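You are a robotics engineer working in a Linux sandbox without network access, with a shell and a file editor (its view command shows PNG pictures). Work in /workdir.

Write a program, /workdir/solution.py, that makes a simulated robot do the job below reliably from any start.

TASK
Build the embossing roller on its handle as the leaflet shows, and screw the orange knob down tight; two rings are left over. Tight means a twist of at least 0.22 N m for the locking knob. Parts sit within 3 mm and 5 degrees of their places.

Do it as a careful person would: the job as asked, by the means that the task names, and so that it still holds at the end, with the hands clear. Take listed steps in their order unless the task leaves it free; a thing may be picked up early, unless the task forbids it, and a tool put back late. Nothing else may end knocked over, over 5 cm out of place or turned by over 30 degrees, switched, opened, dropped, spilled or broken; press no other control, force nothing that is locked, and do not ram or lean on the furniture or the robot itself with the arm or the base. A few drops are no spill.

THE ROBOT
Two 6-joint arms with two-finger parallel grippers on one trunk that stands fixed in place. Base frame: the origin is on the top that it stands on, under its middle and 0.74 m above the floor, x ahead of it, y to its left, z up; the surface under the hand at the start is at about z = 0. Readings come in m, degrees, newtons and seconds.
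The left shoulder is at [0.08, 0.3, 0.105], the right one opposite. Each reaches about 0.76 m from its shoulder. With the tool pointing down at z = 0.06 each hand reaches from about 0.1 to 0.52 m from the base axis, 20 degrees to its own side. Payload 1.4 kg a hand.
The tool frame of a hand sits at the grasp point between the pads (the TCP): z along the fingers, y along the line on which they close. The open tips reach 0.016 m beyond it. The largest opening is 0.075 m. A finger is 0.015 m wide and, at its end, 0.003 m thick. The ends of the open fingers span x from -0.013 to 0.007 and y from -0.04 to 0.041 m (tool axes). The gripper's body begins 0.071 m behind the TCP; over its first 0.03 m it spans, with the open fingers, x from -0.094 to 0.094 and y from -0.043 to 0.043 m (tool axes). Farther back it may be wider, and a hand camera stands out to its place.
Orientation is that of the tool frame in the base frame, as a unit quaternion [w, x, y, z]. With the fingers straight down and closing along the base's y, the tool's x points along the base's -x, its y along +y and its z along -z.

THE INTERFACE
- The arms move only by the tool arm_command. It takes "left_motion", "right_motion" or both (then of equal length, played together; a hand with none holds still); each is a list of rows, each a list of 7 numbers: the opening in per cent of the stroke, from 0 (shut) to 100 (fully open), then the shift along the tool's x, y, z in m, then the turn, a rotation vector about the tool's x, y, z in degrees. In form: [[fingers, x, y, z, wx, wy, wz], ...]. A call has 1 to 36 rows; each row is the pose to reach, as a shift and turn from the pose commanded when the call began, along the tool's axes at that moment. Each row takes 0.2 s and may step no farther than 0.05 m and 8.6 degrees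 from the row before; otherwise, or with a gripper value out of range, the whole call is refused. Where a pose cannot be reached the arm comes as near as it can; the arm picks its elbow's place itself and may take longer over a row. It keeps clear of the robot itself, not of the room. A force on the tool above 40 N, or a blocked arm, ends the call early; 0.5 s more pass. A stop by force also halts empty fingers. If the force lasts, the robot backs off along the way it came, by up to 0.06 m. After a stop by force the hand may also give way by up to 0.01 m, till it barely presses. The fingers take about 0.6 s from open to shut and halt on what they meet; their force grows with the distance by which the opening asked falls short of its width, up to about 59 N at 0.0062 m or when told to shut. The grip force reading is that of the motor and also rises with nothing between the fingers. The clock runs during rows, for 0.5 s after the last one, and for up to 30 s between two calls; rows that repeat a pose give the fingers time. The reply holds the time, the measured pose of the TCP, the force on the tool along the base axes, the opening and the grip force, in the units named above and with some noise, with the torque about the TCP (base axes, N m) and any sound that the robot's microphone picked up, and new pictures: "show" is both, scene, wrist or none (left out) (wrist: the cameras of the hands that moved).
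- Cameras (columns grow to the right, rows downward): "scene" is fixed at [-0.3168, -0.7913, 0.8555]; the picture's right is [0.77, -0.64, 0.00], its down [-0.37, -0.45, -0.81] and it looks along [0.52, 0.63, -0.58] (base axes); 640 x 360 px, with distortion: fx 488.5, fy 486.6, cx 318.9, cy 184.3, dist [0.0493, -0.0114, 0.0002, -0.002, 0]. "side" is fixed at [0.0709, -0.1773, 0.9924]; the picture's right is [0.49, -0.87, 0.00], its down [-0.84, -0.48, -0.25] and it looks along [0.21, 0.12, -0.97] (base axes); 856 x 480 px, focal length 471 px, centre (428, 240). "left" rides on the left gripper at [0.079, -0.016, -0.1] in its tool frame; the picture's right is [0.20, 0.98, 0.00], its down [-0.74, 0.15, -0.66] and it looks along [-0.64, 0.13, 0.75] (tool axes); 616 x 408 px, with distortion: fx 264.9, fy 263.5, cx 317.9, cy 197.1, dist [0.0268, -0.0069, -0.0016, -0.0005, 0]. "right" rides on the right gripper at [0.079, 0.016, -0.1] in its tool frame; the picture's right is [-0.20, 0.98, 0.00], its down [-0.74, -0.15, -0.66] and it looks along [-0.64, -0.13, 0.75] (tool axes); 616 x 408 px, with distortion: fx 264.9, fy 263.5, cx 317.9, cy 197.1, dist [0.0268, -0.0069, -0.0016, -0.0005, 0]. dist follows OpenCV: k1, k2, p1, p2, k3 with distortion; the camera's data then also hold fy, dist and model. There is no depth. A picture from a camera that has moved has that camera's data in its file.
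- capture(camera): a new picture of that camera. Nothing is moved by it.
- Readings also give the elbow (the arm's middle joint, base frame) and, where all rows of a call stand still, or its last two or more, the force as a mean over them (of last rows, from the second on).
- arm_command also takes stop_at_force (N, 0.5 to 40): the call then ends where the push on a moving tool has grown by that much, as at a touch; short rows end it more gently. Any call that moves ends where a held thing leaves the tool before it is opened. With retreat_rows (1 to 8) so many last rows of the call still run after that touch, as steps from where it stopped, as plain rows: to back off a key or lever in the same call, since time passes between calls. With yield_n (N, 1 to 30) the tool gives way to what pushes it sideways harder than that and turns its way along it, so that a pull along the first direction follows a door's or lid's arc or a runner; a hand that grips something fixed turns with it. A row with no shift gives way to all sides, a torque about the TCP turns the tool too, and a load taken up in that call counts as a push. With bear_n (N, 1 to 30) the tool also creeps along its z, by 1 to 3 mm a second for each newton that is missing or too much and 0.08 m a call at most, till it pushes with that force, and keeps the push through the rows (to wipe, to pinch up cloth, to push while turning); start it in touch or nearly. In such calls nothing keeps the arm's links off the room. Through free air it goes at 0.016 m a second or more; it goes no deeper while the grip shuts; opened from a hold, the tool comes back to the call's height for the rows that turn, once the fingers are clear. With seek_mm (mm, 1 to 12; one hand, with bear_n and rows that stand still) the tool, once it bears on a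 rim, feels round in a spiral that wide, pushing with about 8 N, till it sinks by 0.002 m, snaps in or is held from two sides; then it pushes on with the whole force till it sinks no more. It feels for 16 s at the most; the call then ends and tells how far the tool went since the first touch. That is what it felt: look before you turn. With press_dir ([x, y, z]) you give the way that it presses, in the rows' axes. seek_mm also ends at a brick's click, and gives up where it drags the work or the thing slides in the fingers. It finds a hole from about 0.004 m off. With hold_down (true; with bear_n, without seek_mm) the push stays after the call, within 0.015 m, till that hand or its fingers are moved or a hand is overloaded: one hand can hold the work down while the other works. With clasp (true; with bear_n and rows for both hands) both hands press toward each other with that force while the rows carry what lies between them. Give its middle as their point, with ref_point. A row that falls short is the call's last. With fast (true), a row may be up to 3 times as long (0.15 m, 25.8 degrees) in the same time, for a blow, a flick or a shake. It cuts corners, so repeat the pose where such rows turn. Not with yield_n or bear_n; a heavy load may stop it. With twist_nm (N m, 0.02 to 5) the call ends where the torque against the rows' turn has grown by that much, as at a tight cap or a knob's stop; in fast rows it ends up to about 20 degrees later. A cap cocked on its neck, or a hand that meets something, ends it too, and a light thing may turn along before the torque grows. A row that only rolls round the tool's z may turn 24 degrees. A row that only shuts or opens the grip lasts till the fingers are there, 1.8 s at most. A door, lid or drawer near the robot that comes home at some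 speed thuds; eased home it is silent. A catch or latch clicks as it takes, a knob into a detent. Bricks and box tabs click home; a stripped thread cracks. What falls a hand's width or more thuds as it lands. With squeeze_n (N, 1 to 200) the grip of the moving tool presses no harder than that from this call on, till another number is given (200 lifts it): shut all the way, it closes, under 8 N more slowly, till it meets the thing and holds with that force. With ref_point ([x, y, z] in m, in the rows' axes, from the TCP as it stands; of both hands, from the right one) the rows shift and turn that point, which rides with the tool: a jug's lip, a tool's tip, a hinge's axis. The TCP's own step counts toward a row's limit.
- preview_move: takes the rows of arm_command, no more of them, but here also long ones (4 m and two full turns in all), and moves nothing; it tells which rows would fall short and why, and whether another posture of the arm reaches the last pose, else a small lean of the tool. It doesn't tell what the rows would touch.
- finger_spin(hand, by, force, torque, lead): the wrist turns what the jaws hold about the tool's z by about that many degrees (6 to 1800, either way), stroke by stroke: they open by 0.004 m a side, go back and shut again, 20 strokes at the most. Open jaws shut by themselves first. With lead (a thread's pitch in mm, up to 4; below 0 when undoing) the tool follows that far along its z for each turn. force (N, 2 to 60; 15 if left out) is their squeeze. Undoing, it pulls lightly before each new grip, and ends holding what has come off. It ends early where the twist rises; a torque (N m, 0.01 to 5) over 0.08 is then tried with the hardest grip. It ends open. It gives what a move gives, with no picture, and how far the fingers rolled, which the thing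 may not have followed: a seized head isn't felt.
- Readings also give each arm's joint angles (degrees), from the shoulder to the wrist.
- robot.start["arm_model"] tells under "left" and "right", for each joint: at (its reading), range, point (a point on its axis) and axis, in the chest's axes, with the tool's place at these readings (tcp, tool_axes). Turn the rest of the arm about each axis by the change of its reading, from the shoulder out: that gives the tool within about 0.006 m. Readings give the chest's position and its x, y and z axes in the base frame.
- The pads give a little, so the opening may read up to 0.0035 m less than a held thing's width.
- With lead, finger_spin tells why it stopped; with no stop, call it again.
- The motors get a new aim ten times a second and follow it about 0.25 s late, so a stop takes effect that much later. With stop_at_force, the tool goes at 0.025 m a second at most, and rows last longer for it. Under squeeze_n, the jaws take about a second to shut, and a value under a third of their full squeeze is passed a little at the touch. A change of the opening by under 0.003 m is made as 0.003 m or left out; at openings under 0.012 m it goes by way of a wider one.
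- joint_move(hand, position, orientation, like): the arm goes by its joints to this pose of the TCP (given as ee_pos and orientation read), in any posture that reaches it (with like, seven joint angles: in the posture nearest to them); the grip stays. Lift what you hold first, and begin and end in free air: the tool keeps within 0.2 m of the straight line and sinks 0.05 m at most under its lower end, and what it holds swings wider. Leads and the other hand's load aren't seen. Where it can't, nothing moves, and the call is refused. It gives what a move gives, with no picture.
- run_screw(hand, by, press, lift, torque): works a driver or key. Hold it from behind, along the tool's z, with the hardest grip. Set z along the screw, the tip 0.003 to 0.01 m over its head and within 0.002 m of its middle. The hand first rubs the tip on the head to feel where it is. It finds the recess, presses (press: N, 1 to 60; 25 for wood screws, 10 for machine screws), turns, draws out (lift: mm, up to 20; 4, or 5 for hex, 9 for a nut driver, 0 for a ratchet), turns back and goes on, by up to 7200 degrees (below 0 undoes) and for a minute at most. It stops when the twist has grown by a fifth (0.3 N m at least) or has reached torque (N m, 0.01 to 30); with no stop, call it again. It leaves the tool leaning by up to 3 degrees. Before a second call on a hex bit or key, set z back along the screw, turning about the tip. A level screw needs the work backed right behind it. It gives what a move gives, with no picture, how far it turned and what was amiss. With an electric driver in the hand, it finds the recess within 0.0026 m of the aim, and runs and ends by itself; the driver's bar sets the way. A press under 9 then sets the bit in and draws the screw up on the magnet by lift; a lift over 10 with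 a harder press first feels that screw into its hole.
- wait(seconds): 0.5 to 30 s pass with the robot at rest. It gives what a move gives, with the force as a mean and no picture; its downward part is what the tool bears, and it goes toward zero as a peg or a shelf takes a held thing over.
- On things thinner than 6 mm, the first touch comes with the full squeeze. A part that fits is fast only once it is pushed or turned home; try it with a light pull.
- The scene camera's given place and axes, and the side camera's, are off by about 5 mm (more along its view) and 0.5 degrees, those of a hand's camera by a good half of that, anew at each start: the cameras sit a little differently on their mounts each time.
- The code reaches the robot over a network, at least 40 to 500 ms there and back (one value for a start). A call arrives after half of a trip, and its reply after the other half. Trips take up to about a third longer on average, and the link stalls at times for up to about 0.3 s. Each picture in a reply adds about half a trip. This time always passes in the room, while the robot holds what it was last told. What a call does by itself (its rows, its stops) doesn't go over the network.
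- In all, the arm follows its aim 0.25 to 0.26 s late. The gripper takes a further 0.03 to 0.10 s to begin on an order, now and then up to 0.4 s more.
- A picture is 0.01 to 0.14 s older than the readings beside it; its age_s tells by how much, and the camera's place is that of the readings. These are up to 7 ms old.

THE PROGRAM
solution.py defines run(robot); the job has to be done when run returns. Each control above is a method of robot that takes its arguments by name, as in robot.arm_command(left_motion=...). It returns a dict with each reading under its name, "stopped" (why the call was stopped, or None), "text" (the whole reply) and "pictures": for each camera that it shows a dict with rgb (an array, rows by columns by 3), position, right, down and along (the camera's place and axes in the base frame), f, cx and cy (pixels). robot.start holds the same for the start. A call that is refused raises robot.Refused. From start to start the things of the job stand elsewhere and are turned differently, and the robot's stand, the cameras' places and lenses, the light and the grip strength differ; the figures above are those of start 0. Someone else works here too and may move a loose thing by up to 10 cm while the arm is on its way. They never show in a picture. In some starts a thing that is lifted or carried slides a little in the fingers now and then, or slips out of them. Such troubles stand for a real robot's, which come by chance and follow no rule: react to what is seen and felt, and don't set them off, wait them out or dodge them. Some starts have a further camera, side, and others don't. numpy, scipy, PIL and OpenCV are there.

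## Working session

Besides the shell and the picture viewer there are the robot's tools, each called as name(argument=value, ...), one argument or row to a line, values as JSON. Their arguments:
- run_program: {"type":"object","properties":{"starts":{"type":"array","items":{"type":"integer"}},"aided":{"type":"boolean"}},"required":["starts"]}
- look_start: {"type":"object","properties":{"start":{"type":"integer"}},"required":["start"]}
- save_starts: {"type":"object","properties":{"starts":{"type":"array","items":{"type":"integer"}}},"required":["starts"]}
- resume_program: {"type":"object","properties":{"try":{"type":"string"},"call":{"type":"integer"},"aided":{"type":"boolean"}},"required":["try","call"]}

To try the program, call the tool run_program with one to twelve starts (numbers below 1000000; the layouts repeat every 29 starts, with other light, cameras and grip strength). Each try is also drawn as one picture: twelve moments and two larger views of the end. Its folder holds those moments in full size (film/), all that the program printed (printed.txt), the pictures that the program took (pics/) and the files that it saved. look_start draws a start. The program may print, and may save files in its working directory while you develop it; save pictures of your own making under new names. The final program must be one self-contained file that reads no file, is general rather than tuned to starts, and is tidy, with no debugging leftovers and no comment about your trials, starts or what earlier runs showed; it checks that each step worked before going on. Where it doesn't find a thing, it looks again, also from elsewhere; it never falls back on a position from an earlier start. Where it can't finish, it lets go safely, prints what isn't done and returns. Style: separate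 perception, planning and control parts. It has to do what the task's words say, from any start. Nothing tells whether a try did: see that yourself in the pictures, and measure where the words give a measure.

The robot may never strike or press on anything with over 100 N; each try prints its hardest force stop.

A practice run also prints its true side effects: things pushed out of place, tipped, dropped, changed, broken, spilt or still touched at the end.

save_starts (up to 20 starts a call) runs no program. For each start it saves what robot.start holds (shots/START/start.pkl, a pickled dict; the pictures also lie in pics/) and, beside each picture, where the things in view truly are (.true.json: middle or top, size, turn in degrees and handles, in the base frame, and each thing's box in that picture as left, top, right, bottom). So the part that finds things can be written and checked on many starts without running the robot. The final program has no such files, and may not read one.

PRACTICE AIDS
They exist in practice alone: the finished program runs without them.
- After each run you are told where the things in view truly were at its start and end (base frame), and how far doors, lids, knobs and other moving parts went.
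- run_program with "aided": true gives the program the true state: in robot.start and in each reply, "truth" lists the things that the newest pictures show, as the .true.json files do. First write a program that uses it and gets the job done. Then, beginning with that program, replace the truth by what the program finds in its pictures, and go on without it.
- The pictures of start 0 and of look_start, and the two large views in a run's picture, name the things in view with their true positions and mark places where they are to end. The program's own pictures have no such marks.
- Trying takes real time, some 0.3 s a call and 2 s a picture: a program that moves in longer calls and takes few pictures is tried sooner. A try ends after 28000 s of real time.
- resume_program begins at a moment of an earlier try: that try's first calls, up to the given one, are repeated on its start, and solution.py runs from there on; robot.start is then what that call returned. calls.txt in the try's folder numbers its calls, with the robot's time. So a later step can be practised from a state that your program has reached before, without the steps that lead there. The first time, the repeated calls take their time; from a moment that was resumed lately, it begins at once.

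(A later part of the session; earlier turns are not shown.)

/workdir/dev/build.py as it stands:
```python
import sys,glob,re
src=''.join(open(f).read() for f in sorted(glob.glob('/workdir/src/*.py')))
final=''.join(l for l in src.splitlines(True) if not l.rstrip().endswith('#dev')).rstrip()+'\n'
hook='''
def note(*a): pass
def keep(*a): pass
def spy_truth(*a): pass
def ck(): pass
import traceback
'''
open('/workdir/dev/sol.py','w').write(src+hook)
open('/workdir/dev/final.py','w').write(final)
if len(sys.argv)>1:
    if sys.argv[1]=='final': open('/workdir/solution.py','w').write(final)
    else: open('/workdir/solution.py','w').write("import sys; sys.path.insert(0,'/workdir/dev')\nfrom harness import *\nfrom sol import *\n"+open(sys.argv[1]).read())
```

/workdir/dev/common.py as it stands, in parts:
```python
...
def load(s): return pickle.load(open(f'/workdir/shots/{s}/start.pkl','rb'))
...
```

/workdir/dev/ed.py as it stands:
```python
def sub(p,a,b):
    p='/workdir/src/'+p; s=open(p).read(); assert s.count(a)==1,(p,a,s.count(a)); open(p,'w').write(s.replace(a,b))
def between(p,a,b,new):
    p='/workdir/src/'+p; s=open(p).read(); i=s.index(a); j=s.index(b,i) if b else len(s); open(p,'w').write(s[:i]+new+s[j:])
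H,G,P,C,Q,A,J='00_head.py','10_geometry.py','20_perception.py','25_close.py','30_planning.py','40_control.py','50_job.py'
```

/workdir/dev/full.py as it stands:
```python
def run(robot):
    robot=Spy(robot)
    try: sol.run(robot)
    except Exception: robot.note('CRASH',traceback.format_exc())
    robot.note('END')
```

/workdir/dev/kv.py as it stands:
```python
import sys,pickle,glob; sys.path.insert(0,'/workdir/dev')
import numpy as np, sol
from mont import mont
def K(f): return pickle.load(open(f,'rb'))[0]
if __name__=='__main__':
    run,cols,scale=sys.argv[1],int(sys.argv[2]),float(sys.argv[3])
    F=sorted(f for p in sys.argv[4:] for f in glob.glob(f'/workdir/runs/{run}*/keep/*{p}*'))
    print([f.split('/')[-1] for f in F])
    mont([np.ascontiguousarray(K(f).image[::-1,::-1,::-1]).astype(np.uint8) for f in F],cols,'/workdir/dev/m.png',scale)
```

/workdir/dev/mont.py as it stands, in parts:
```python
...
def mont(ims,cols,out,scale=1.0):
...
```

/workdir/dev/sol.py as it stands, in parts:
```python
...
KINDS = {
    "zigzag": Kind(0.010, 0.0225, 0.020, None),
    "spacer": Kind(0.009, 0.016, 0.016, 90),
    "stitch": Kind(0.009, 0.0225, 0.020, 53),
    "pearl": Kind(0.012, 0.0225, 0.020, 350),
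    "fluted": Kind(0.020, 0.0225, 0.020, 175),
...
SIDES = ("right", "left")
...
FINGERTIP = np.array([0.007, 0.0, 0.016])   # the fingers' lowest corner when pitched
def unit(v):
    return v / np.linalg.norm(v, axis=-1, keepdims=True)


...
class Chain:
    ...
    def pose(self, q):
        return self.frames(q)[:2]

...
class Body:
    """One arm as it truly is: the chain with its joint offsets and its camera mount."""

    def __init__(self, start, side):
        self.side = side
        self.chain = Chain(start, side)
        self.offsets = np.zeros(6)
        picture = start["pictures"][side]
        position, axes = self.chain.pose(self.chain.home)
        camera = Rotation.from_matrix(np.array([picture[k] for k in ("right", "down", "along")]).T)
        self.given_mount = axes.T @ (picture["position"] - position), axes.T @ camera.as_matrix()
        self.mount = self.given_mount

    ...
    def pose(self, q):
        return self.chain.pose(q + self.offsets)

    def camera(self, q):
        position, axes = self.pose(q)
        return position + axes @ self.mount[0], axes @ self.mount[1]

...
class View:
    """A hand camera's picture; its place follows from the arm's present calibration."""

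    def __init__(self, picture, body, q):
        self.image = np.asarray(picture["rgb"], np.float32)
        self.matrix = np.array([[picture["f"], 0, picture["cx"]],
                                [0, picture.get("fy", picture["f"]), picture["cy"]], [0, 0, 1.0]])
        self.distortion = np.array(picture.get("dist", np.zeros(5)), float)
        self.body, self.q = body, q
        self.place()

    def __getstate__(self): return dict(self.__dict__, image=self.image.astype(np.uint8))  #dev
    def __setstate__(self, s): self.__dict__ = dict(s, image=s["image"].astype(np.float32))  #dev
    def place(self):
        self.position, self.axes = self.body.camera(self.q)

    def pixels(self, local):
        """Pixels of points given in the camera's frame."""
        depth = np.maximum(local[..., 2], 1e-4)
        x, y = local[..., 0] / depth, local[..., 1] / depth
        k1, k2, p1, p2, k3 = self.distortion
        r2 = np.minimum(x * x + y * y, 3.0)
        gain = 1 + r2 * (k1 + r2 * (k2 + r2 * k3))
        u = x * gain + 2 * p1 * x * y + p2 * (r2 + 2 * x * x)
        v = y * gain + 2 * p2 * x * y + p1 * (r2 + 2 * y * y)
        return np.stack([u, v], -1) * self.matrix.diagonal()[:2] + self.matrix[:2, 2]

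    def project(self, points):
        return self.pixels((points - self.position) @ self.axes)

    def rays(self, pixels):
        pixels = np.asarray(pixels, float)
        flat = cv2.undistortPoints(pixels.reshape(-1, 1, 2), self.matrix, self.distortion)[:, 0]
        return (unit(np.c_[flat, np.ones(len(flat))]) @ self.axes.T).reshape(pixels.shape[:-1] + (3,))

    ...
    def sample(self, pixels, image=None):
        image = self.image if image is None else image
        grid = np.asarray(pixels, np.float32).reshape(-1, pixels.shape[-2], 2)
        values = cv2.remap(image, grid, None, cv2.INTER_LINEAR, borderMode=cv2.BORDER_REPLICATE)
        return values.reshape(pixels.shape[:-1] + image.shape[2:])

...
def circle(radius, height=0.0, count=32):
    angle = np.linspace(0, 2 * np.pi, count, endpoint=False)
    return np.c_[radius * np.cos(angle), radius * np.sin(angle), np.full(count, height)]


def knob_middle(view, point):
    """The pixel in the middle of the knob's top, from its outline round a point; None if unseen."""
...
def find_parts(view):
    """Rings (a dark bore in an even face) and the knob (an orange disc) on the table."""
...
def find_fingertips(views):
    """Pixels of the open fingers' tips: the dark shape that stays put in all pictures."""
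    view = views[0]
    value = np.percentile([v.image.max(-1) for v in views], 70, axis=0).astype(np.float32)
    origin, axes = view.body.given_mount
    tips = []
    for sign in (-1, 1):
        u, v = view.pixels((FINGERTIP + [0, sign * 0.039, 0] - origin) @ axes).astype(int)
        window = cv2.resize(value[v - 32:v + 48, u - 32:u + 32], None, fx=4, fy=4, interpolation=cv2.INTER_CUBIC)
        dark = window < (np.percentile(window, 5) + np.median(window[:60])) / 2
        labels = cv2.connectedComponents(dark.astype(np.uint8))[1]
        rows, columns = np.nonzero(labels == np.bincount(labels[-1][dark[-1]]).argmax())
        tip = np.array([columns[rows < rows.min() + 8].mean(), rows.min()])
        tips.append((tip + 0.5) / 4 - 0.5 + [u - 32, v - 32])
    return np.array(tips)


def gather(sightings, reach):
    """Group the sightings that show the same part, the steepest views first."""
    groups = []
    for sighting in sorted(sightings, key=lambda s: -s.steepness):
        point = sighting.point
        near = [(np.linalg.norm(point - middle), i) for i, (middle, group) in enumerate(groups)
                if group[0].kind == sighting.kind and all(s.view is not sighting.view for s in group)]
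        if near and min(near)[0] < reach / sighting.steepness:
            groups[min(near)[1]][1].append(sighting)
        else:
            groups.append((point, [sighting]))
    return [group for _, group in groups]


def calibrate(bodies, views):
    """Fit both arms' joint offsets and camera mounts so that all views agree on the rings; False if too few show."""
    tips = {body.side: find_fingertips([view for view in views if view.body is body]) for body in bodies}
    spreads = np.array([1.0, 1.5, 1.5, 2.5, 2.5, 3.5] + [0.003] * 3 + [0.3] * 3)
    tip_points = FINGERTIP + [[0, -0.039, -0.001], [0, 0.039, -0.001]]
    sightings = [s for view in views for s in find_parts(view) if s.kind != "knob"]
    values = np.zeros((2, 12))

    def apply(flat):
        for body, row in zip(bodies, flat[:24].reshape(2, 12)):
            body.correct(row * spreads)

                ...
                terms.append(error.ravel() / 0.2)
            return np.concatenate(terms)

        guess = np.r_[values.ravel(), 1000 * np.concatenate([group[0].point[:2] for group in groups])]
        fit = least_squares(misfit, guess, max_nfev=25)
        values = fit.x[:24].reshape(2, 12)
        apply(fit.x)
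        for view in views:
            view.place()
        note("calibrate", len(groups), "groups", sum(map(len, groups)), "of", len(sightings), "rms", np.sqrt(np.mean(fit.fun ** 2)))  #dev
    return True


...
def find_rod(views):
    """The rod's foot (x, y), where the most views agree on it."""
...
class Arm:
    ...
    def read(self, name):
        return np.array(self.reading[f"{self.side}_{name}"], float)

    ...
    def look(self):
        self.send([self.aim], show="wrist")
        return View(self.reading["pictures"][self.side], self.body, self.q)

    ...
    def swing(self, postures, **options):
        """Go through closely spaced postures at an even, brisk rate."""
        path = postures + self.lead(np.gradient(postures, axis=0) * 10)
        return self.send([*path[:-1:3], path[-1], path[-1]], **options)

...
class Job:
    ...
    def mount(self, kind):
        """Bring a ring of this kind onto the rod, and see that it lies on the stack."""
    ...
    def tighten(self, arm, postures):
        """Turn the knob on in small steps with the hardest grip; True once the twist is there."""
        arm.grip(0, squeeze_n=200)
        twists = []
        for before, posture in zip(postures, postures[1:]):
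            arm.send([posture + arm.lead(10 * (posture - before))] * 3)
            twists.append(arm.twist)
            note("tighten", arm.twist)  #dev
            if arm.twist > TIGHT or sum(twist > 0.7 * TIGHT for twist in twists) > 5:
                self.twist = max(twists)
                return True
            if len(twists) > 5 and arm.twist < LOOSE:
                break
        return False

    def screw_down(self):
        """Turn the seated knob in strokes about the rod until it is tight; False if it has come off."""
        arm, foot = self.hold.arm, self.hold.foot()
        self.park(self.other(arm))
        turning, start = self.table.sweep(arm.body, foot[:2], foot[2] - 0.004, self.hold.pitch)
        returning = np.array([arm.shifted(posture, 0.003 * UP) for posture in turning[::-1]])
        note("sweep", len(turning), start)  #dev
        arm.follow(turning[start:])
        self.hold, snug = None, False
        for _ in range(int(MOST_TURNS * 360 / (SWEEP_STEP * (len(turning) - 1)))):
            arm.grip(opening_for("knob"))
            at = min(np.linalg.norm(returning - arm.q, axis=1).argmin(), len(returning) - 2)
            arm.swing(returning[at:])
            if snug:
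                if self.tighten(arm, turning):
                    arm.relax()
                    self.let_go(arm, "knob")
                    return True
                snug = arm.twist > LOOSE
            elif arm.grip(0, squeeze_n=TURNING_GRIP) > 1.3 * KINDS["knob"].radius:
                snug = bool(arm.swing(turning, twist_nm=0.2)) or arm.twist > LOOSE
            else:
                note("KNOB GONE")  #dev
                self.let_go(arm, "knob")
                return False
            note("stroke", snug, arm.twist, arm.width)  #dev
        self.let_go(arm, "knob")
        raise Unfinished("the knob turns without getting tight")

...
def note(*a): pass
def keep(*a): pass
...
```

```bash
cd /workdir/dev; cp ../solution.py solution_026.py; cat mont.py; for s in 308 310; do echo $s; python3 - <<EOF
import glob,json,numpy as np
F=sorted(glob.glob('/workdir/runs/026_start$s/pics/*.json'),key=lambda f:int(f.split('/')[-1].split('_')[0]))
print(len(F))
sel=F[14:26]+F[110:150] if $s==308 else F[105:135]
print(' '.join(f.split('/')[-1][:-5]+str(np.round(np.array(json.load(open(f))['position'])*100).astype(int).tolist()).replace(' ','') for f in sel))
EOF
done
```

```text
import sys,cv2,numpy as np
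def mont(ims,cols,out,scale=1.0):
    ims=[cv2.imread(i) if isinstance(i,str) else i for i in ims]
    if scale!=1: ims=[cv2.resize(i,None,fx=scale,fy=scale,interpolation=cv2.INTER_AREA if scale<1 else cv2.INTER_CUBIC) for i in ims]
    h=max(i.shape[0] for i in ims); w=max(i.shape[1] for i in ims)
    rows=(len(ims)+cols-1)//cols
    M=np.zeros((rows*h,cols*w,3),np.uint8)
    for k,i in enumerate(ims):
        r,c=divmod(k,cols); M[r*h:r*h+i.shape[0],c*w:c*w+i.shape[1]]=i
    cv2.imwrite(out,M)
if __name__=='__main__':
    mont(sys.argv[4:],int(sys.argv[2]),sys.argv[1],float(sys.argv[3]))
308
801
029_left[9,18,24] 032_left[12,10,27] 034_left[20,16,27] 037_left[26,25,27] 039_left[18,17,29] 042_left[11,23,26] 047_right[37,-5,15] 059_right[37,-5,9] 062_right[37,-5,9] 078_right[20,-10,12] 082_left[17,32,11] 094_left[17,31,7] 410_left[20,17,24] 412_right[28,-7,28] 413_left[20,17,24] 424_right[23,-12,23] 427_left[32,14,12] 439_left[32,14,6] 441_left[32,14,6] 444_left[29,6,29] 448_left[29,6,27] 449_right[19,-18,24] 451_left[29,6,28] 452_right[19,-18,24] 464_left[24,11,23] 467_right[9,10,12] 476_right[10,10,7] 485_right[9,10,7] 487_right[9,10,7] 490_right[28,-7,29] 494_right[28,-7,28] 495_left[20,17,24] 497_right[28,-7,28] 498_left[20,17,24] 510_right[23,-12,25] 513_right[19,-8,12] 515_right[19,-28,24] 517_right[16,-21,24] 519_right[9,-17,24] 521_right[11,-10,27] 523_right[21,-15,27] 525_right[26,-24,27] 527_right[19,-16,28] 530_right[11,-22,25] 532_right[34,-18,25] 534_right[26,-40,26] 536_right[19,-37,25] 539_left[19,29,24] 541_left[16,21,24] 543_left[9,17,24] 545_left[12,10,27] 547_left[21,16,27]
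310
228
474_right[18,-17,24] 476_left[29,6,28] 477_right[18,-17,24] 488_left[24,11,25] 491_right[16,-1,11] 504_right[16,-1,6] 506_right[16,-1,6] 509_right[27,-7,28] 513_right[27,-7,27] 514_left[19,17,24] 516_right[27,-7,27] 517_left[19,17,24] 525_left[19,17,24] 652_right[21,-28,23] 654_right[16,-20,23] 656_right[8,-16,23] 658_right[11,-9,26] 660_right[21,-14,26] 662_right[27,-24,26] 664_right[19,-15,29] 666_right[11,-22,25] 669_right[35,-16,25] 671_right[28,-39,26] 673_right[20,-37,25] 676_left[19,29,24] 678_left[16,22,24] 680_left[9,18,24] 682_left[12,10,26] 684_left[21,16,27] 686_left[26,25,26]
```

```bash
cd /workdir/dev; python3 - <<'EOF'
import cv2,numpy as np
from mont import mont
P='/workdir/runs/026_start%d/pics/%s.png'
ims=[cv2.imread(P%a)[::-1,::-1].copy() for a in [(308,'078_right'),(308,'513_right'),(310,'517_left'),(310,'525_left')]]
mont(ims,2,'m.png')
EOF
awk '$1>=517 && $1<=654 {printf "%s:%s ", $1, $2}' ../runs/026_start310/calls.txt | cut -c1-2000
```

```text
517:1079.6 518:1081.9 519:1088.1 520:1089.4 521:1095.4 522:1097.7 523:1103.8 524:1105.0 525:1111.0 526:1113.4 527:1119.5 528:1120.7 529:1126.4 530:1128.5 531:1134.6 532:1135.9 533:1142.0 534:1144.2 535:1150.3 536:1151.6 537:1157.5 538:1159.6 539:1165.6 540:1166.9 541:1172.8 542:1174.9 543:1181.1 544:1182.3 545:1188.2 546:1190.3 547:1196.4 548:1197.7 549:1203.5 550:1205.8 551:1212.4 552:1213.7 553:1218.8 554:1220.2 555:1221.5 556:1222.8 557:1224.1 558:1225.3 559:1226.6 560:1228.5 561:1229.9 562:1231.4 563:1233.5 564:1236.7 565:1237.9 566:1239.6 567:1241.1 568:1242.3 569:1243.6 570:1244.9 571:1246.2 572:1247.5 573:1248.8 574:1250.5 575:1251.4 576:1252.9 577:1255.4 578:1258.5 579:1259.8 580:1261.5 581:1263.0 582:1264.3 583:1265.6 584:1266.9 585:1268.2 586:1269.5 587:1270.8 588:1272.2 589:1273.7 590:1277.2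 591:1278.7 592:1281.5 593:1288.1 594:1289.0 595:1292.2 596:1293.1 597:1296.3 598:1297.2 599:1299.6 600:1300.5 601:1303.7 602:1304.6 603:1307.8 604:1308.7 605:1312.0 606:1312.8 607:1315.3 608:1316.1 609:1320.2 610:1321.1 611:1325.9 612:1326.8 613:1329.2 614:1330.1 615:1332.6 616:1335.7 617:1336.7 618:1339.9 619:1340.8 620:1344.0 621:1344.9 622:1347.7 623:1348.6 624:1351.5 625:1352.3 626:1355.6 627:1356.5 628:1359.7 629:1360.6 630:1363.0 631:1363.9 632:1367.9 633:1368.8 634:1373.6 635:1374.5 636:1377.0 637:1377.8 638:1381.7 639:1382.8 640:1385.2 641:1387.9 642:1388.8 643:1392.1 644:1393.0 645:1396.2 646:1397.0 647:1399.9 648:1400.8 649:1404.0 650:1404.9 651:1408.2 652:1409.0 653:1412.3 654:1413.2 
```

View /workdir/dev/m.png

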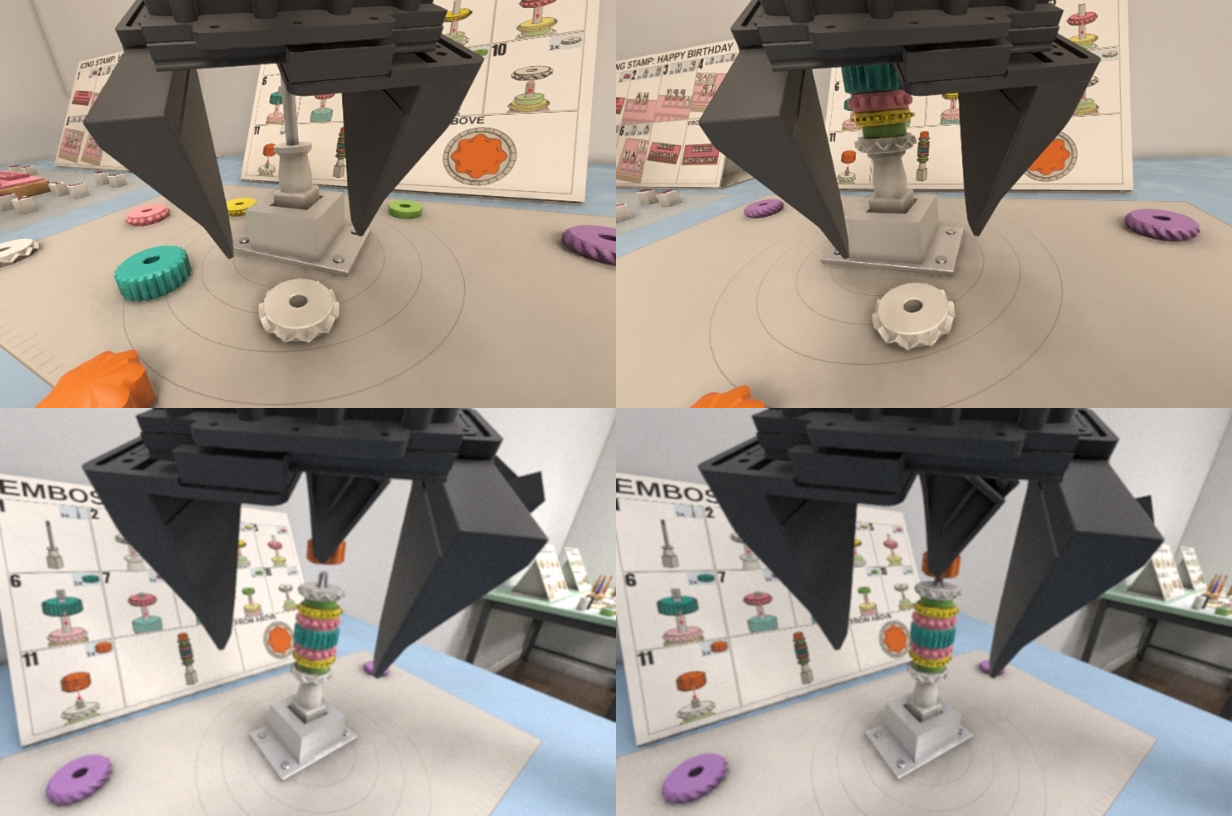

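```bash
cd /workdir/dev; cat > an16.py <<'EOF'
from kv import *
from sol import *
import colorsys,cv2
sol.note=lambda *a:None
def neutral(images):
    px=np.concatenate([im[::4,::4].reshape(-1,3) for im in images]).astype(float)
    px=px[(px.min(1)>80)&(px.max(1)<250)]
    return np.exp(np.median(np.log(px/px.mean(1,keepdims=True)),0))
if __name__=='__main__':
  R=[];seen=set()
  for f in sorted(glob.glob('/workdir/runs/0[12]*/keep/*survey*'))[::-1]:
    s=int(f.split('start')[1].split('/')[0])
    if s in seen: continue
    try: V,T=pickle.load(open(f,'rb'))
    except Exception as e: continue
    seen.add(s)
    for side in SIDES:
        W=[v for v in V if v.body.side==side]; g=neutral([v.image for v in W])
        for v in W[1::2]:
            for x in find_parts(v):
                p=x.point; r=(.0085,.011)
                c=np.median(v.sample(v.project(p+np.r_[circle(r[0]),circle(r[1])])),0)
                R.append((s,side,x.kind,g,c))
  pickle.dump(R,open('casts.pkl','wb')); print(len(seen),len(R))
EOF
timeout 560 python3 an16.py; cat > an17.py <<'EOF'
from an16 import *
R=pickle.load(open('casts.pkl','rb'))
G={(r[0],r[1]):r[3] for r in R}; g=np.array(list(G.values())); m=np.median(g,0)
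print('cast',len(g),m.round(3),g.std(0).round(3),'log R/B range',np.log(g[:,0]/g[:,2]).min().round(2),np.log(g[:,0]/g[:,2]).max().round(2))
F=sorted(glob.glob('/workdir/runs/026_start308/pics/*right.png'))[1:9]; print('308',neutral([cv2.imread(f)[...,::-1] for f in F]).round(3))
for k in KINDS:
    for name,fn in (('raw',lambda r:r[4]),('bal',lambda r:r[4]/r[3]*m),('grey',lambda r:r[4]/r[3])):
        h=np.array([colorsys.rgb_to_hsv(*fn(r)) for r in R if r[2]==k]); hu=(h[:,0]*360-(KINDS[k].hue or 0)+180)%360-180
        print(k,name,len(h),'hue',np.percentile(hu,[0,2,50,98,100]).round(0),'sat',np.percentile(h[:,1],[0,2,50,98,100]).round(2))
EOF
python3 an17.py
```

```text
40 2197
cast 80 [1.007 1.011 0.985] [0.029 0.008 0.029] log R/B range -0.1 0.14
308 [1.092 1.005 0.907]
zigzag raw 319 hue [-180. -177.   48.  168.  179.] sat [0.   0.   0.04 0.13 0.17]
zigzag bal 319 hue [-173. -130.   50.  134.  164.] sat [0.   0.01 0.05 0.09 0.11]
zigzag grey 319 hue [-180. -161.   28.  139.  180.] sat [0.   0.   0.03 0.08 0.13]
spacer raw 386 hue [-11.  -8.  -1.   8.   9.] sat [0.39 0.44 0.49 0.53 0.54]
spacer bal 386 hue [-4. -3. -1.  2.  4.] sat [0.4  0.45 0.49 0.52 0.53]
spacer grey 386 hue [-4. -3. -0.  2.  5.] sat [0.38 0.44 0.48 0.5  0.52]
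stitch raw 366 hue [-4. -2.  2.  7.  8.] sat [0.56 0.61 0.73 0.78 0.8 ]
stitch bal 366 hue [-1. -0.  2.  8. 12.] sat [0.57 0.61 0.73 0.77 0.79]
stitch grey 366 hue [-1. -1.  1.  8. 12.] sat [0.56 0.6  0.73 0.77 0.79]
pearl raw 299 hue [-11.  -8.   3.   9.  11.] sat [0.21 0.25 0.34 0.39 0.43]
pearl bal 299 hue [-4. -1.  3.  5.  6.] sat [0.21 0.23 0.34 0.37 0.39]
pearl grey 299 hue [-10.  -6.  -0.   3.   3.] sat [0.21 0.23 0.34 0.38 0.39]
fluted raw 226 hue [-8. -7. -1.  7.  7.] sat [0.52 0.54 0.61 0.65 0.66]
fluted bal 226 hue [-3. -3. -1.  1.  2.] sat [0.53 0.56 0.61 0.64 0.65]
fluted grey 226 hue [-1. -0.  2.  4.  4.] sat [0.53 0.55 0.61 0.64 0.65]
rope raw 265 hue [-10.  -9.   9.  28.  32.] sat [0.25 0.27 0.31 0.35 0.36]
rope bal 265 hue [ 2.  3.  9. 13. 14.] sat [0.26 0.27 0.31 0.33 0.34]
rope grey 265 hue [-1. -0.  5. 10. 10.] sat [0.28 0.29 0.33 0.35 0.36]
knob raw 336 hue [-176.   -6.    1.   19.  169.] sat [0.01 0.06 0.75 0.8  0.81]
knob bal 336 hue [-177.   -7.    2.   28.  172.] sat [0.01 0.04 0.75 0.79 0.8 ]
knob grey 336 hue [-174. -139.    0.    8.  179.] sat [0.01 0.03 0.74 0.78 0.79]
```

```bash
cd /workdir/dev; cat > e_10.py <<'EOF'
from ed import *
sub(G,'''    """One arm as it truly is: the chain with its joint offsets and its camera mount."""
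''','''    """One arm as it truly is: the chain with its joint offsets, its camera's mount and colour cast."""
    cast = np.ones(3)  #dev
''')
sub(G,'''        self.offsets = np.zeros(6)
''','''        self.offsets = np.zeros(6)
        self.cast = np.ones(3)
''')
sub(P,'''    """A hand camera's picture; its place follows from the arm's present calibration."""''',
      '''    """A hand camera's picture; its place and its colours follow from the arm's present calibration."""''')
sub(P,'''        self.image = np.asarray(picture["rgb"], np.float32)
''','''        self.raw = np.asarray(picture["rgb"])
''')
between(P,'''        self.place()

    def __getstate__''','''    def pixels(self, local):''','''        self.refresh()

    def __getstate__(self): return dict(self.__dict__, image=None)  #dev
    def __setstate__(self, s): self.__dict__ = dict(s, raw=s.get("raw", s["image"])); self.image = np.minimum(self.raw / self.body.cast, 255 / self.body.cast.max()).astype(np.float32)  #dev
    def refresh(self):
        self.position, self.axes = self.body.camera(self.q)
        self.image = np.minimum(self.raw / self.body.cast, 255 / self.body.cast.max()).astype(np.float32)

''')
sub(P,'''def gather(sightings, reach):''','''def colour_cast(views):
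    """The tint that light and camera give to grey; most of what is bright at the workplace is grey."""
    colours = np.concatenate([view.raw[::4, ::4].reshape(-1, 3) for view in views]).astype(float)
    colours = colours[(colours.min(1) > 80) & (colours.max(1) < 250)]
    return np.median(colours / colours.mean(1, keepdims=True), 0) if len(colours) else np.ones(3)


def gather(sightings, reach):''')
sub(P,'''    """Fit both arms' joint offsets and camera mounts so that all views agree on the rings; False if too few show."""
    tips = {body.side: find_fingertips([view for view in views if view.body is body]) for body in bodies}
''','''    """Fit both arms' joint offsets and cameras so that all views agree on the rings; False if too few show."""
    tips = {}
    for body in bodies:
        own = [view for view in views if view.body is body]
        body.cast, tips[body.side] = colour_cast(own), find_fingertips(own)
        note("cast", body.cast)  #dev
    for view in views:
        view.refresh()
''')
sub(P,'''            view.place()
''','''            view.refresh()
''')
sub(P,'''np.percentile([v.image.max(-1) for v in views], 70''','''np.percentile([v.raw.max(-1) for v in views], 70''')
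sub(J,'''note("tighten", arm.twist)  #dev''','''note("tighten", arm.twist, arm.width, arm.read("ft_force"), (arm.pose[0] - arm.body.pose(posture)[0]).round(4) * 1e3)  #dev''')
sub(J,'''note("stroke", snug, arm.twist, arm.width)  #dev''','''note("stroke", snug, arm.twist, arm.width, arm.read("ft_force"), (arm.pose[0] - arm.body.pose(turning[-1])[0]).round(4) * 1e3)  #dev''')
sub(J,'''            arm.swing(returning[at:])
''','''            arm.swing(returning[at:])
            if snug: keep("snug", arm.look())  #dev
''')
EOF
python3 e_10.py; python3 build.py full.py; cat > t17.py <<'EOF'
from kv import *
from sol import *
sol.note=lambda *a:print(*a)
V,T=pickle.load(open('/workdir/runs/025_start231/keep/'+[f for f in sorted(__import__('os').listdir('/workdir/runs/025_start231/keep')) if 'survey' in f][0],'rb'))
B=[next(v.body for v in V if v.body.side==s) for s in SIDES]
print(calibrate(B,V),find_rod(V),V[0].image.dtype,V[0].image.flags['C_CONTIGUOUS'])
print([g[0].kind for g in gather([s for v in V for s in find_parts(v)],.02)])
pickle.loads(pickle.dumps(V))
EOF
python3 t17.py
```

```text
cast [1.00825594 1.00704225 0.98473282]
cast [0.99051233 1.01211073 0.9961165 ]
calibrate 11 groups 94 of 94 rms 0.7020612479292023
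calibrate 11 groups 94 of 94 rms 0.6530861208125477
calibrate 11 groups 94 of 94 rms 0.5694003086522764
rod [ 0.32258016 -0.06003719] 3.567927963633696
True [ 0.32258016 -0.06003719] float32 True
['pearl', 'zigzag', 'spacer', 'pearl', 'zigzag', 'rope', 'stitch', 'knob', 'stitch', 'rope', 'fluted', 'spacer', 'knob', 'knob', 'knob', 'knob']
```

```bash
cd /workdir; grep -h -E "\] rod \[" runs/025_start231/dev.txt runs/023*/dev.txt | cut -c1-60 | tr '\n' ' '
```

```text
[34 t72] rod [ 0.3225 -0.0601] 3.635 [34 t64] rod [ 0.3874 -0.0068] 5.33 [34 t64] rod [0.3797 0.0072] 4.215 [34 t66] rod [0.3369 0.0461] 3.391 [34 t65] rod [ 0.3842 -0.1043] 3.539 [34 t71] rod [ 0.3967 -0.0066] 6.034 [34 t66] rod [0.3398 0.0405] 4.215 [34 t78] rod [ 0.3762 -0.0162] 3.975 [34 t66] rod [ 0.3762 -0.0111] 5.145 [34 t69] rod [ 0.3234 -0.0603] 4.19 [34 t74] rod [0.327  0.0384] 3.053 [34 t67] rod [ 0.32   -0.0562] 3.365 [34 t67] rod [ 0.3865 -0.1049] 2.53 
```

run_program(
  starts=[310,308],
  aided=true,
)

```text
start 310: the program ran to its end; ended at 1287 s after 587 calls; force stops 0; side effects: none; picture: runs/027_start310/film.png
truly, at the start (base frame, m): zigzag ring middle [0.342, -0.114, 0.005], turned -52.0 degrees; spacer ring middle [0.383, 0.121, 0.005], turned 114.0 degrees; stitch ring middle [0.281, -0.227, 0.005], turned 109.0 degrees; pearl ring middle [0.407, 0.291, 0.006], turned 67.0 degrees; fluted ring middle [0.326, 0.051, 0.01], turned -86.0 degrees; pearl ring middle [0.258, -0.093, 0.006], turned -54.0 degrees; stitch ring middle [0.458, 0.102, 0.005], turned 151.0 degrees; spacer ring middle [0.44, -0.064, 0.005], turned -1.0 degrees; zigzag ring middle [0.307, 0.224, 0.005], turned 48.0 degrees; locking knob middle [0.301, -0.019, 0.012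], turned -170.0 degrees; l-letter tile middle [0.404, 0.396, 0.011], turned -97.0 degrees; rope ring middle [0.445, -0.224, 0.006], turned 63.0 degrees; rope ring middle [0.449, 0.197, 0.006], turned 100.0 degrees; y-letter tile middle [0.338, 0.396, 0.011], turned 179.0 degrees; y-letter tile middle [0.464, 0.393, 0.011], turned 98.0 degrees; i-letter tile middle [0.4, 0.448, 0.011], turned 178.0 degrees
truly, at the end (base frame, m): zigzag ring middle [0.385, -0.01, 0.092], turned -45.0 degrees; spacer ring middle [0.385, -0.01, 0.172], turned 102.0 degrees; stitch ring middle [0.385, -0.01, 0.11], turned 162.0 degrees; pearl ring middle [0.385, -0.01, 0.121], turned 25.0 degrees; fluted ring middle [0.385, -0.01, 0.137], turned -89.0 degrees; pearl ring middle [0.385, -0.01, 0.153], turned -60.0 degrees; stitch ring middle [0.385, -0.01, 0.163], turned 138.0 degrees; spacer ring middle [0.385, -0.01, 0.101], turned 59.0 degrees; zigzag ring middle [0.385, -0.01, 0.182], turned 25.0 degrees; locking knob middle [0.385, -0.01, 0.198], turned -155.0 degrees; h-letter tile middle [0.272, 0.392, 0.011], turned -89.0 degrees; v-letter tile middle [0.277, 0.45, 0.011], turned 93.0 degrees; y-letter tile middle [0.338, 0.396, 0.011], turned 179.0 degrees; b-letter tile middle [0.338, 0.45, 0.011], turned -97.0 degrees; l-letter tile middle [0.404, 0.396, 0.011], turned -97.0 degrees; i-letter tile middle [0.4, 0.448, 0.011], turned 178.0 degrees
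The fingers did not get the stitch.
The stitch no longer lies where it was seen.
The roller is built and its knob is tight; the twist read 0.56 N m.

start 308: the program ran to its end; ended at 1405 s after 647 calls; force stops 0; side effects: none; picture: runs/027_start308/film.png
truly, at the start (base frame, m): zigzag ring middle [0.306, -0.048, 0.005], turned -164.0 degrees; spacer ring middle [0.182, 0.179, 0.005], turned 84.0 degrees; stitch ring middle [0.366, -0.264, 0.005], turned 141.0 degrees; pearl ring middle [0.376, 0.187, 0.006], turned -176.0 degrees; fluted ring middle [0.468, -0.009, 0.01], turned -112.0 degrees; pearl ring middle [0.261, -0.197, 0.006], turned -124.0 degrees; stitch ring middle [0.433, 0.096, 0.005], turned -73.0 degrees; spacer ring middle [0.477, -0.088, 0.005], turned -122.0 degrees; zigzag ring middle [0.268, 0.24, 0.005], turned 58.0 degrees; locking knob middle [0.223, -0.002, 0.012], turned -176.0 degrees; rope ring middle [0.445, -0.224, 0.006], turned 63.0 degrees; l-letter tile middle [0.404, 0.396, 0.011], turned -97.0 degrees; rope ring middle [0.449, 0.197, 0.006], turned 100.0 degrees; y-letter tile middle [0.338, 0.396, 0.011], turned 179.0 degrees; y-letter tile middle [0.464, 0.393, 0.011], turned 98.0 degrees; i-letter tile middle [0.4, 0.448, 0.011], turned 178.0 degrees
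truly, at the end (base frame, m): zigzag ring middle [0.385, -0.01, 0.092], turned -159.0 degrees; spacer ring middle [0.385, -0.01, 0.172], turned 69.0 degrees; stitch ring middle [0.385, -0.01, 0.11], turned 174.0 degrees; pearl ring middle [0.385, -0.01, 0.121], turned 158.0 degrees; fluted ring middle [0.385, -0.01, 0.137], turned -90.0 degrees; pearl ring middle [0.385, -0.01, 0.153], turned -79.0 degrees; stitch ring middle [0.385, -0.01, 0.163], turned -90.0 degrees; spacer ring middle [0.385, -0.01, 0.101], turned -111.0 degrees; zigzag ring middle [0.385, -0.01, 0.182], turned 64.0 degrees; locking knob middle [0.385, -0.01, 0.198], turned 132.0 degrees; h-letter tile middle [0.272, 0.392, 0.011], turned -89.0 degrees; v-letter tile middle [0.277, 0.45, 0.011], turned 93.0 degrees; y-letter tile middle [0.338, 0.396, 0.011], turned 179.0 degrees; b-letter tile middle [0.338, 0.45, 0.011], turned -97.0 degrees; l-letter tile middle [0.404, 0.396, 0.011], turned -97.0 degrees; i-letter tile middle [0.4, 0.448, 0.011], turned 178.0 degrees
The spacer could not be seated on the rod.
The knob no longer lies where it was seen.
The roller is built and its knob is tight; the twist read 0.59 N m.
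```

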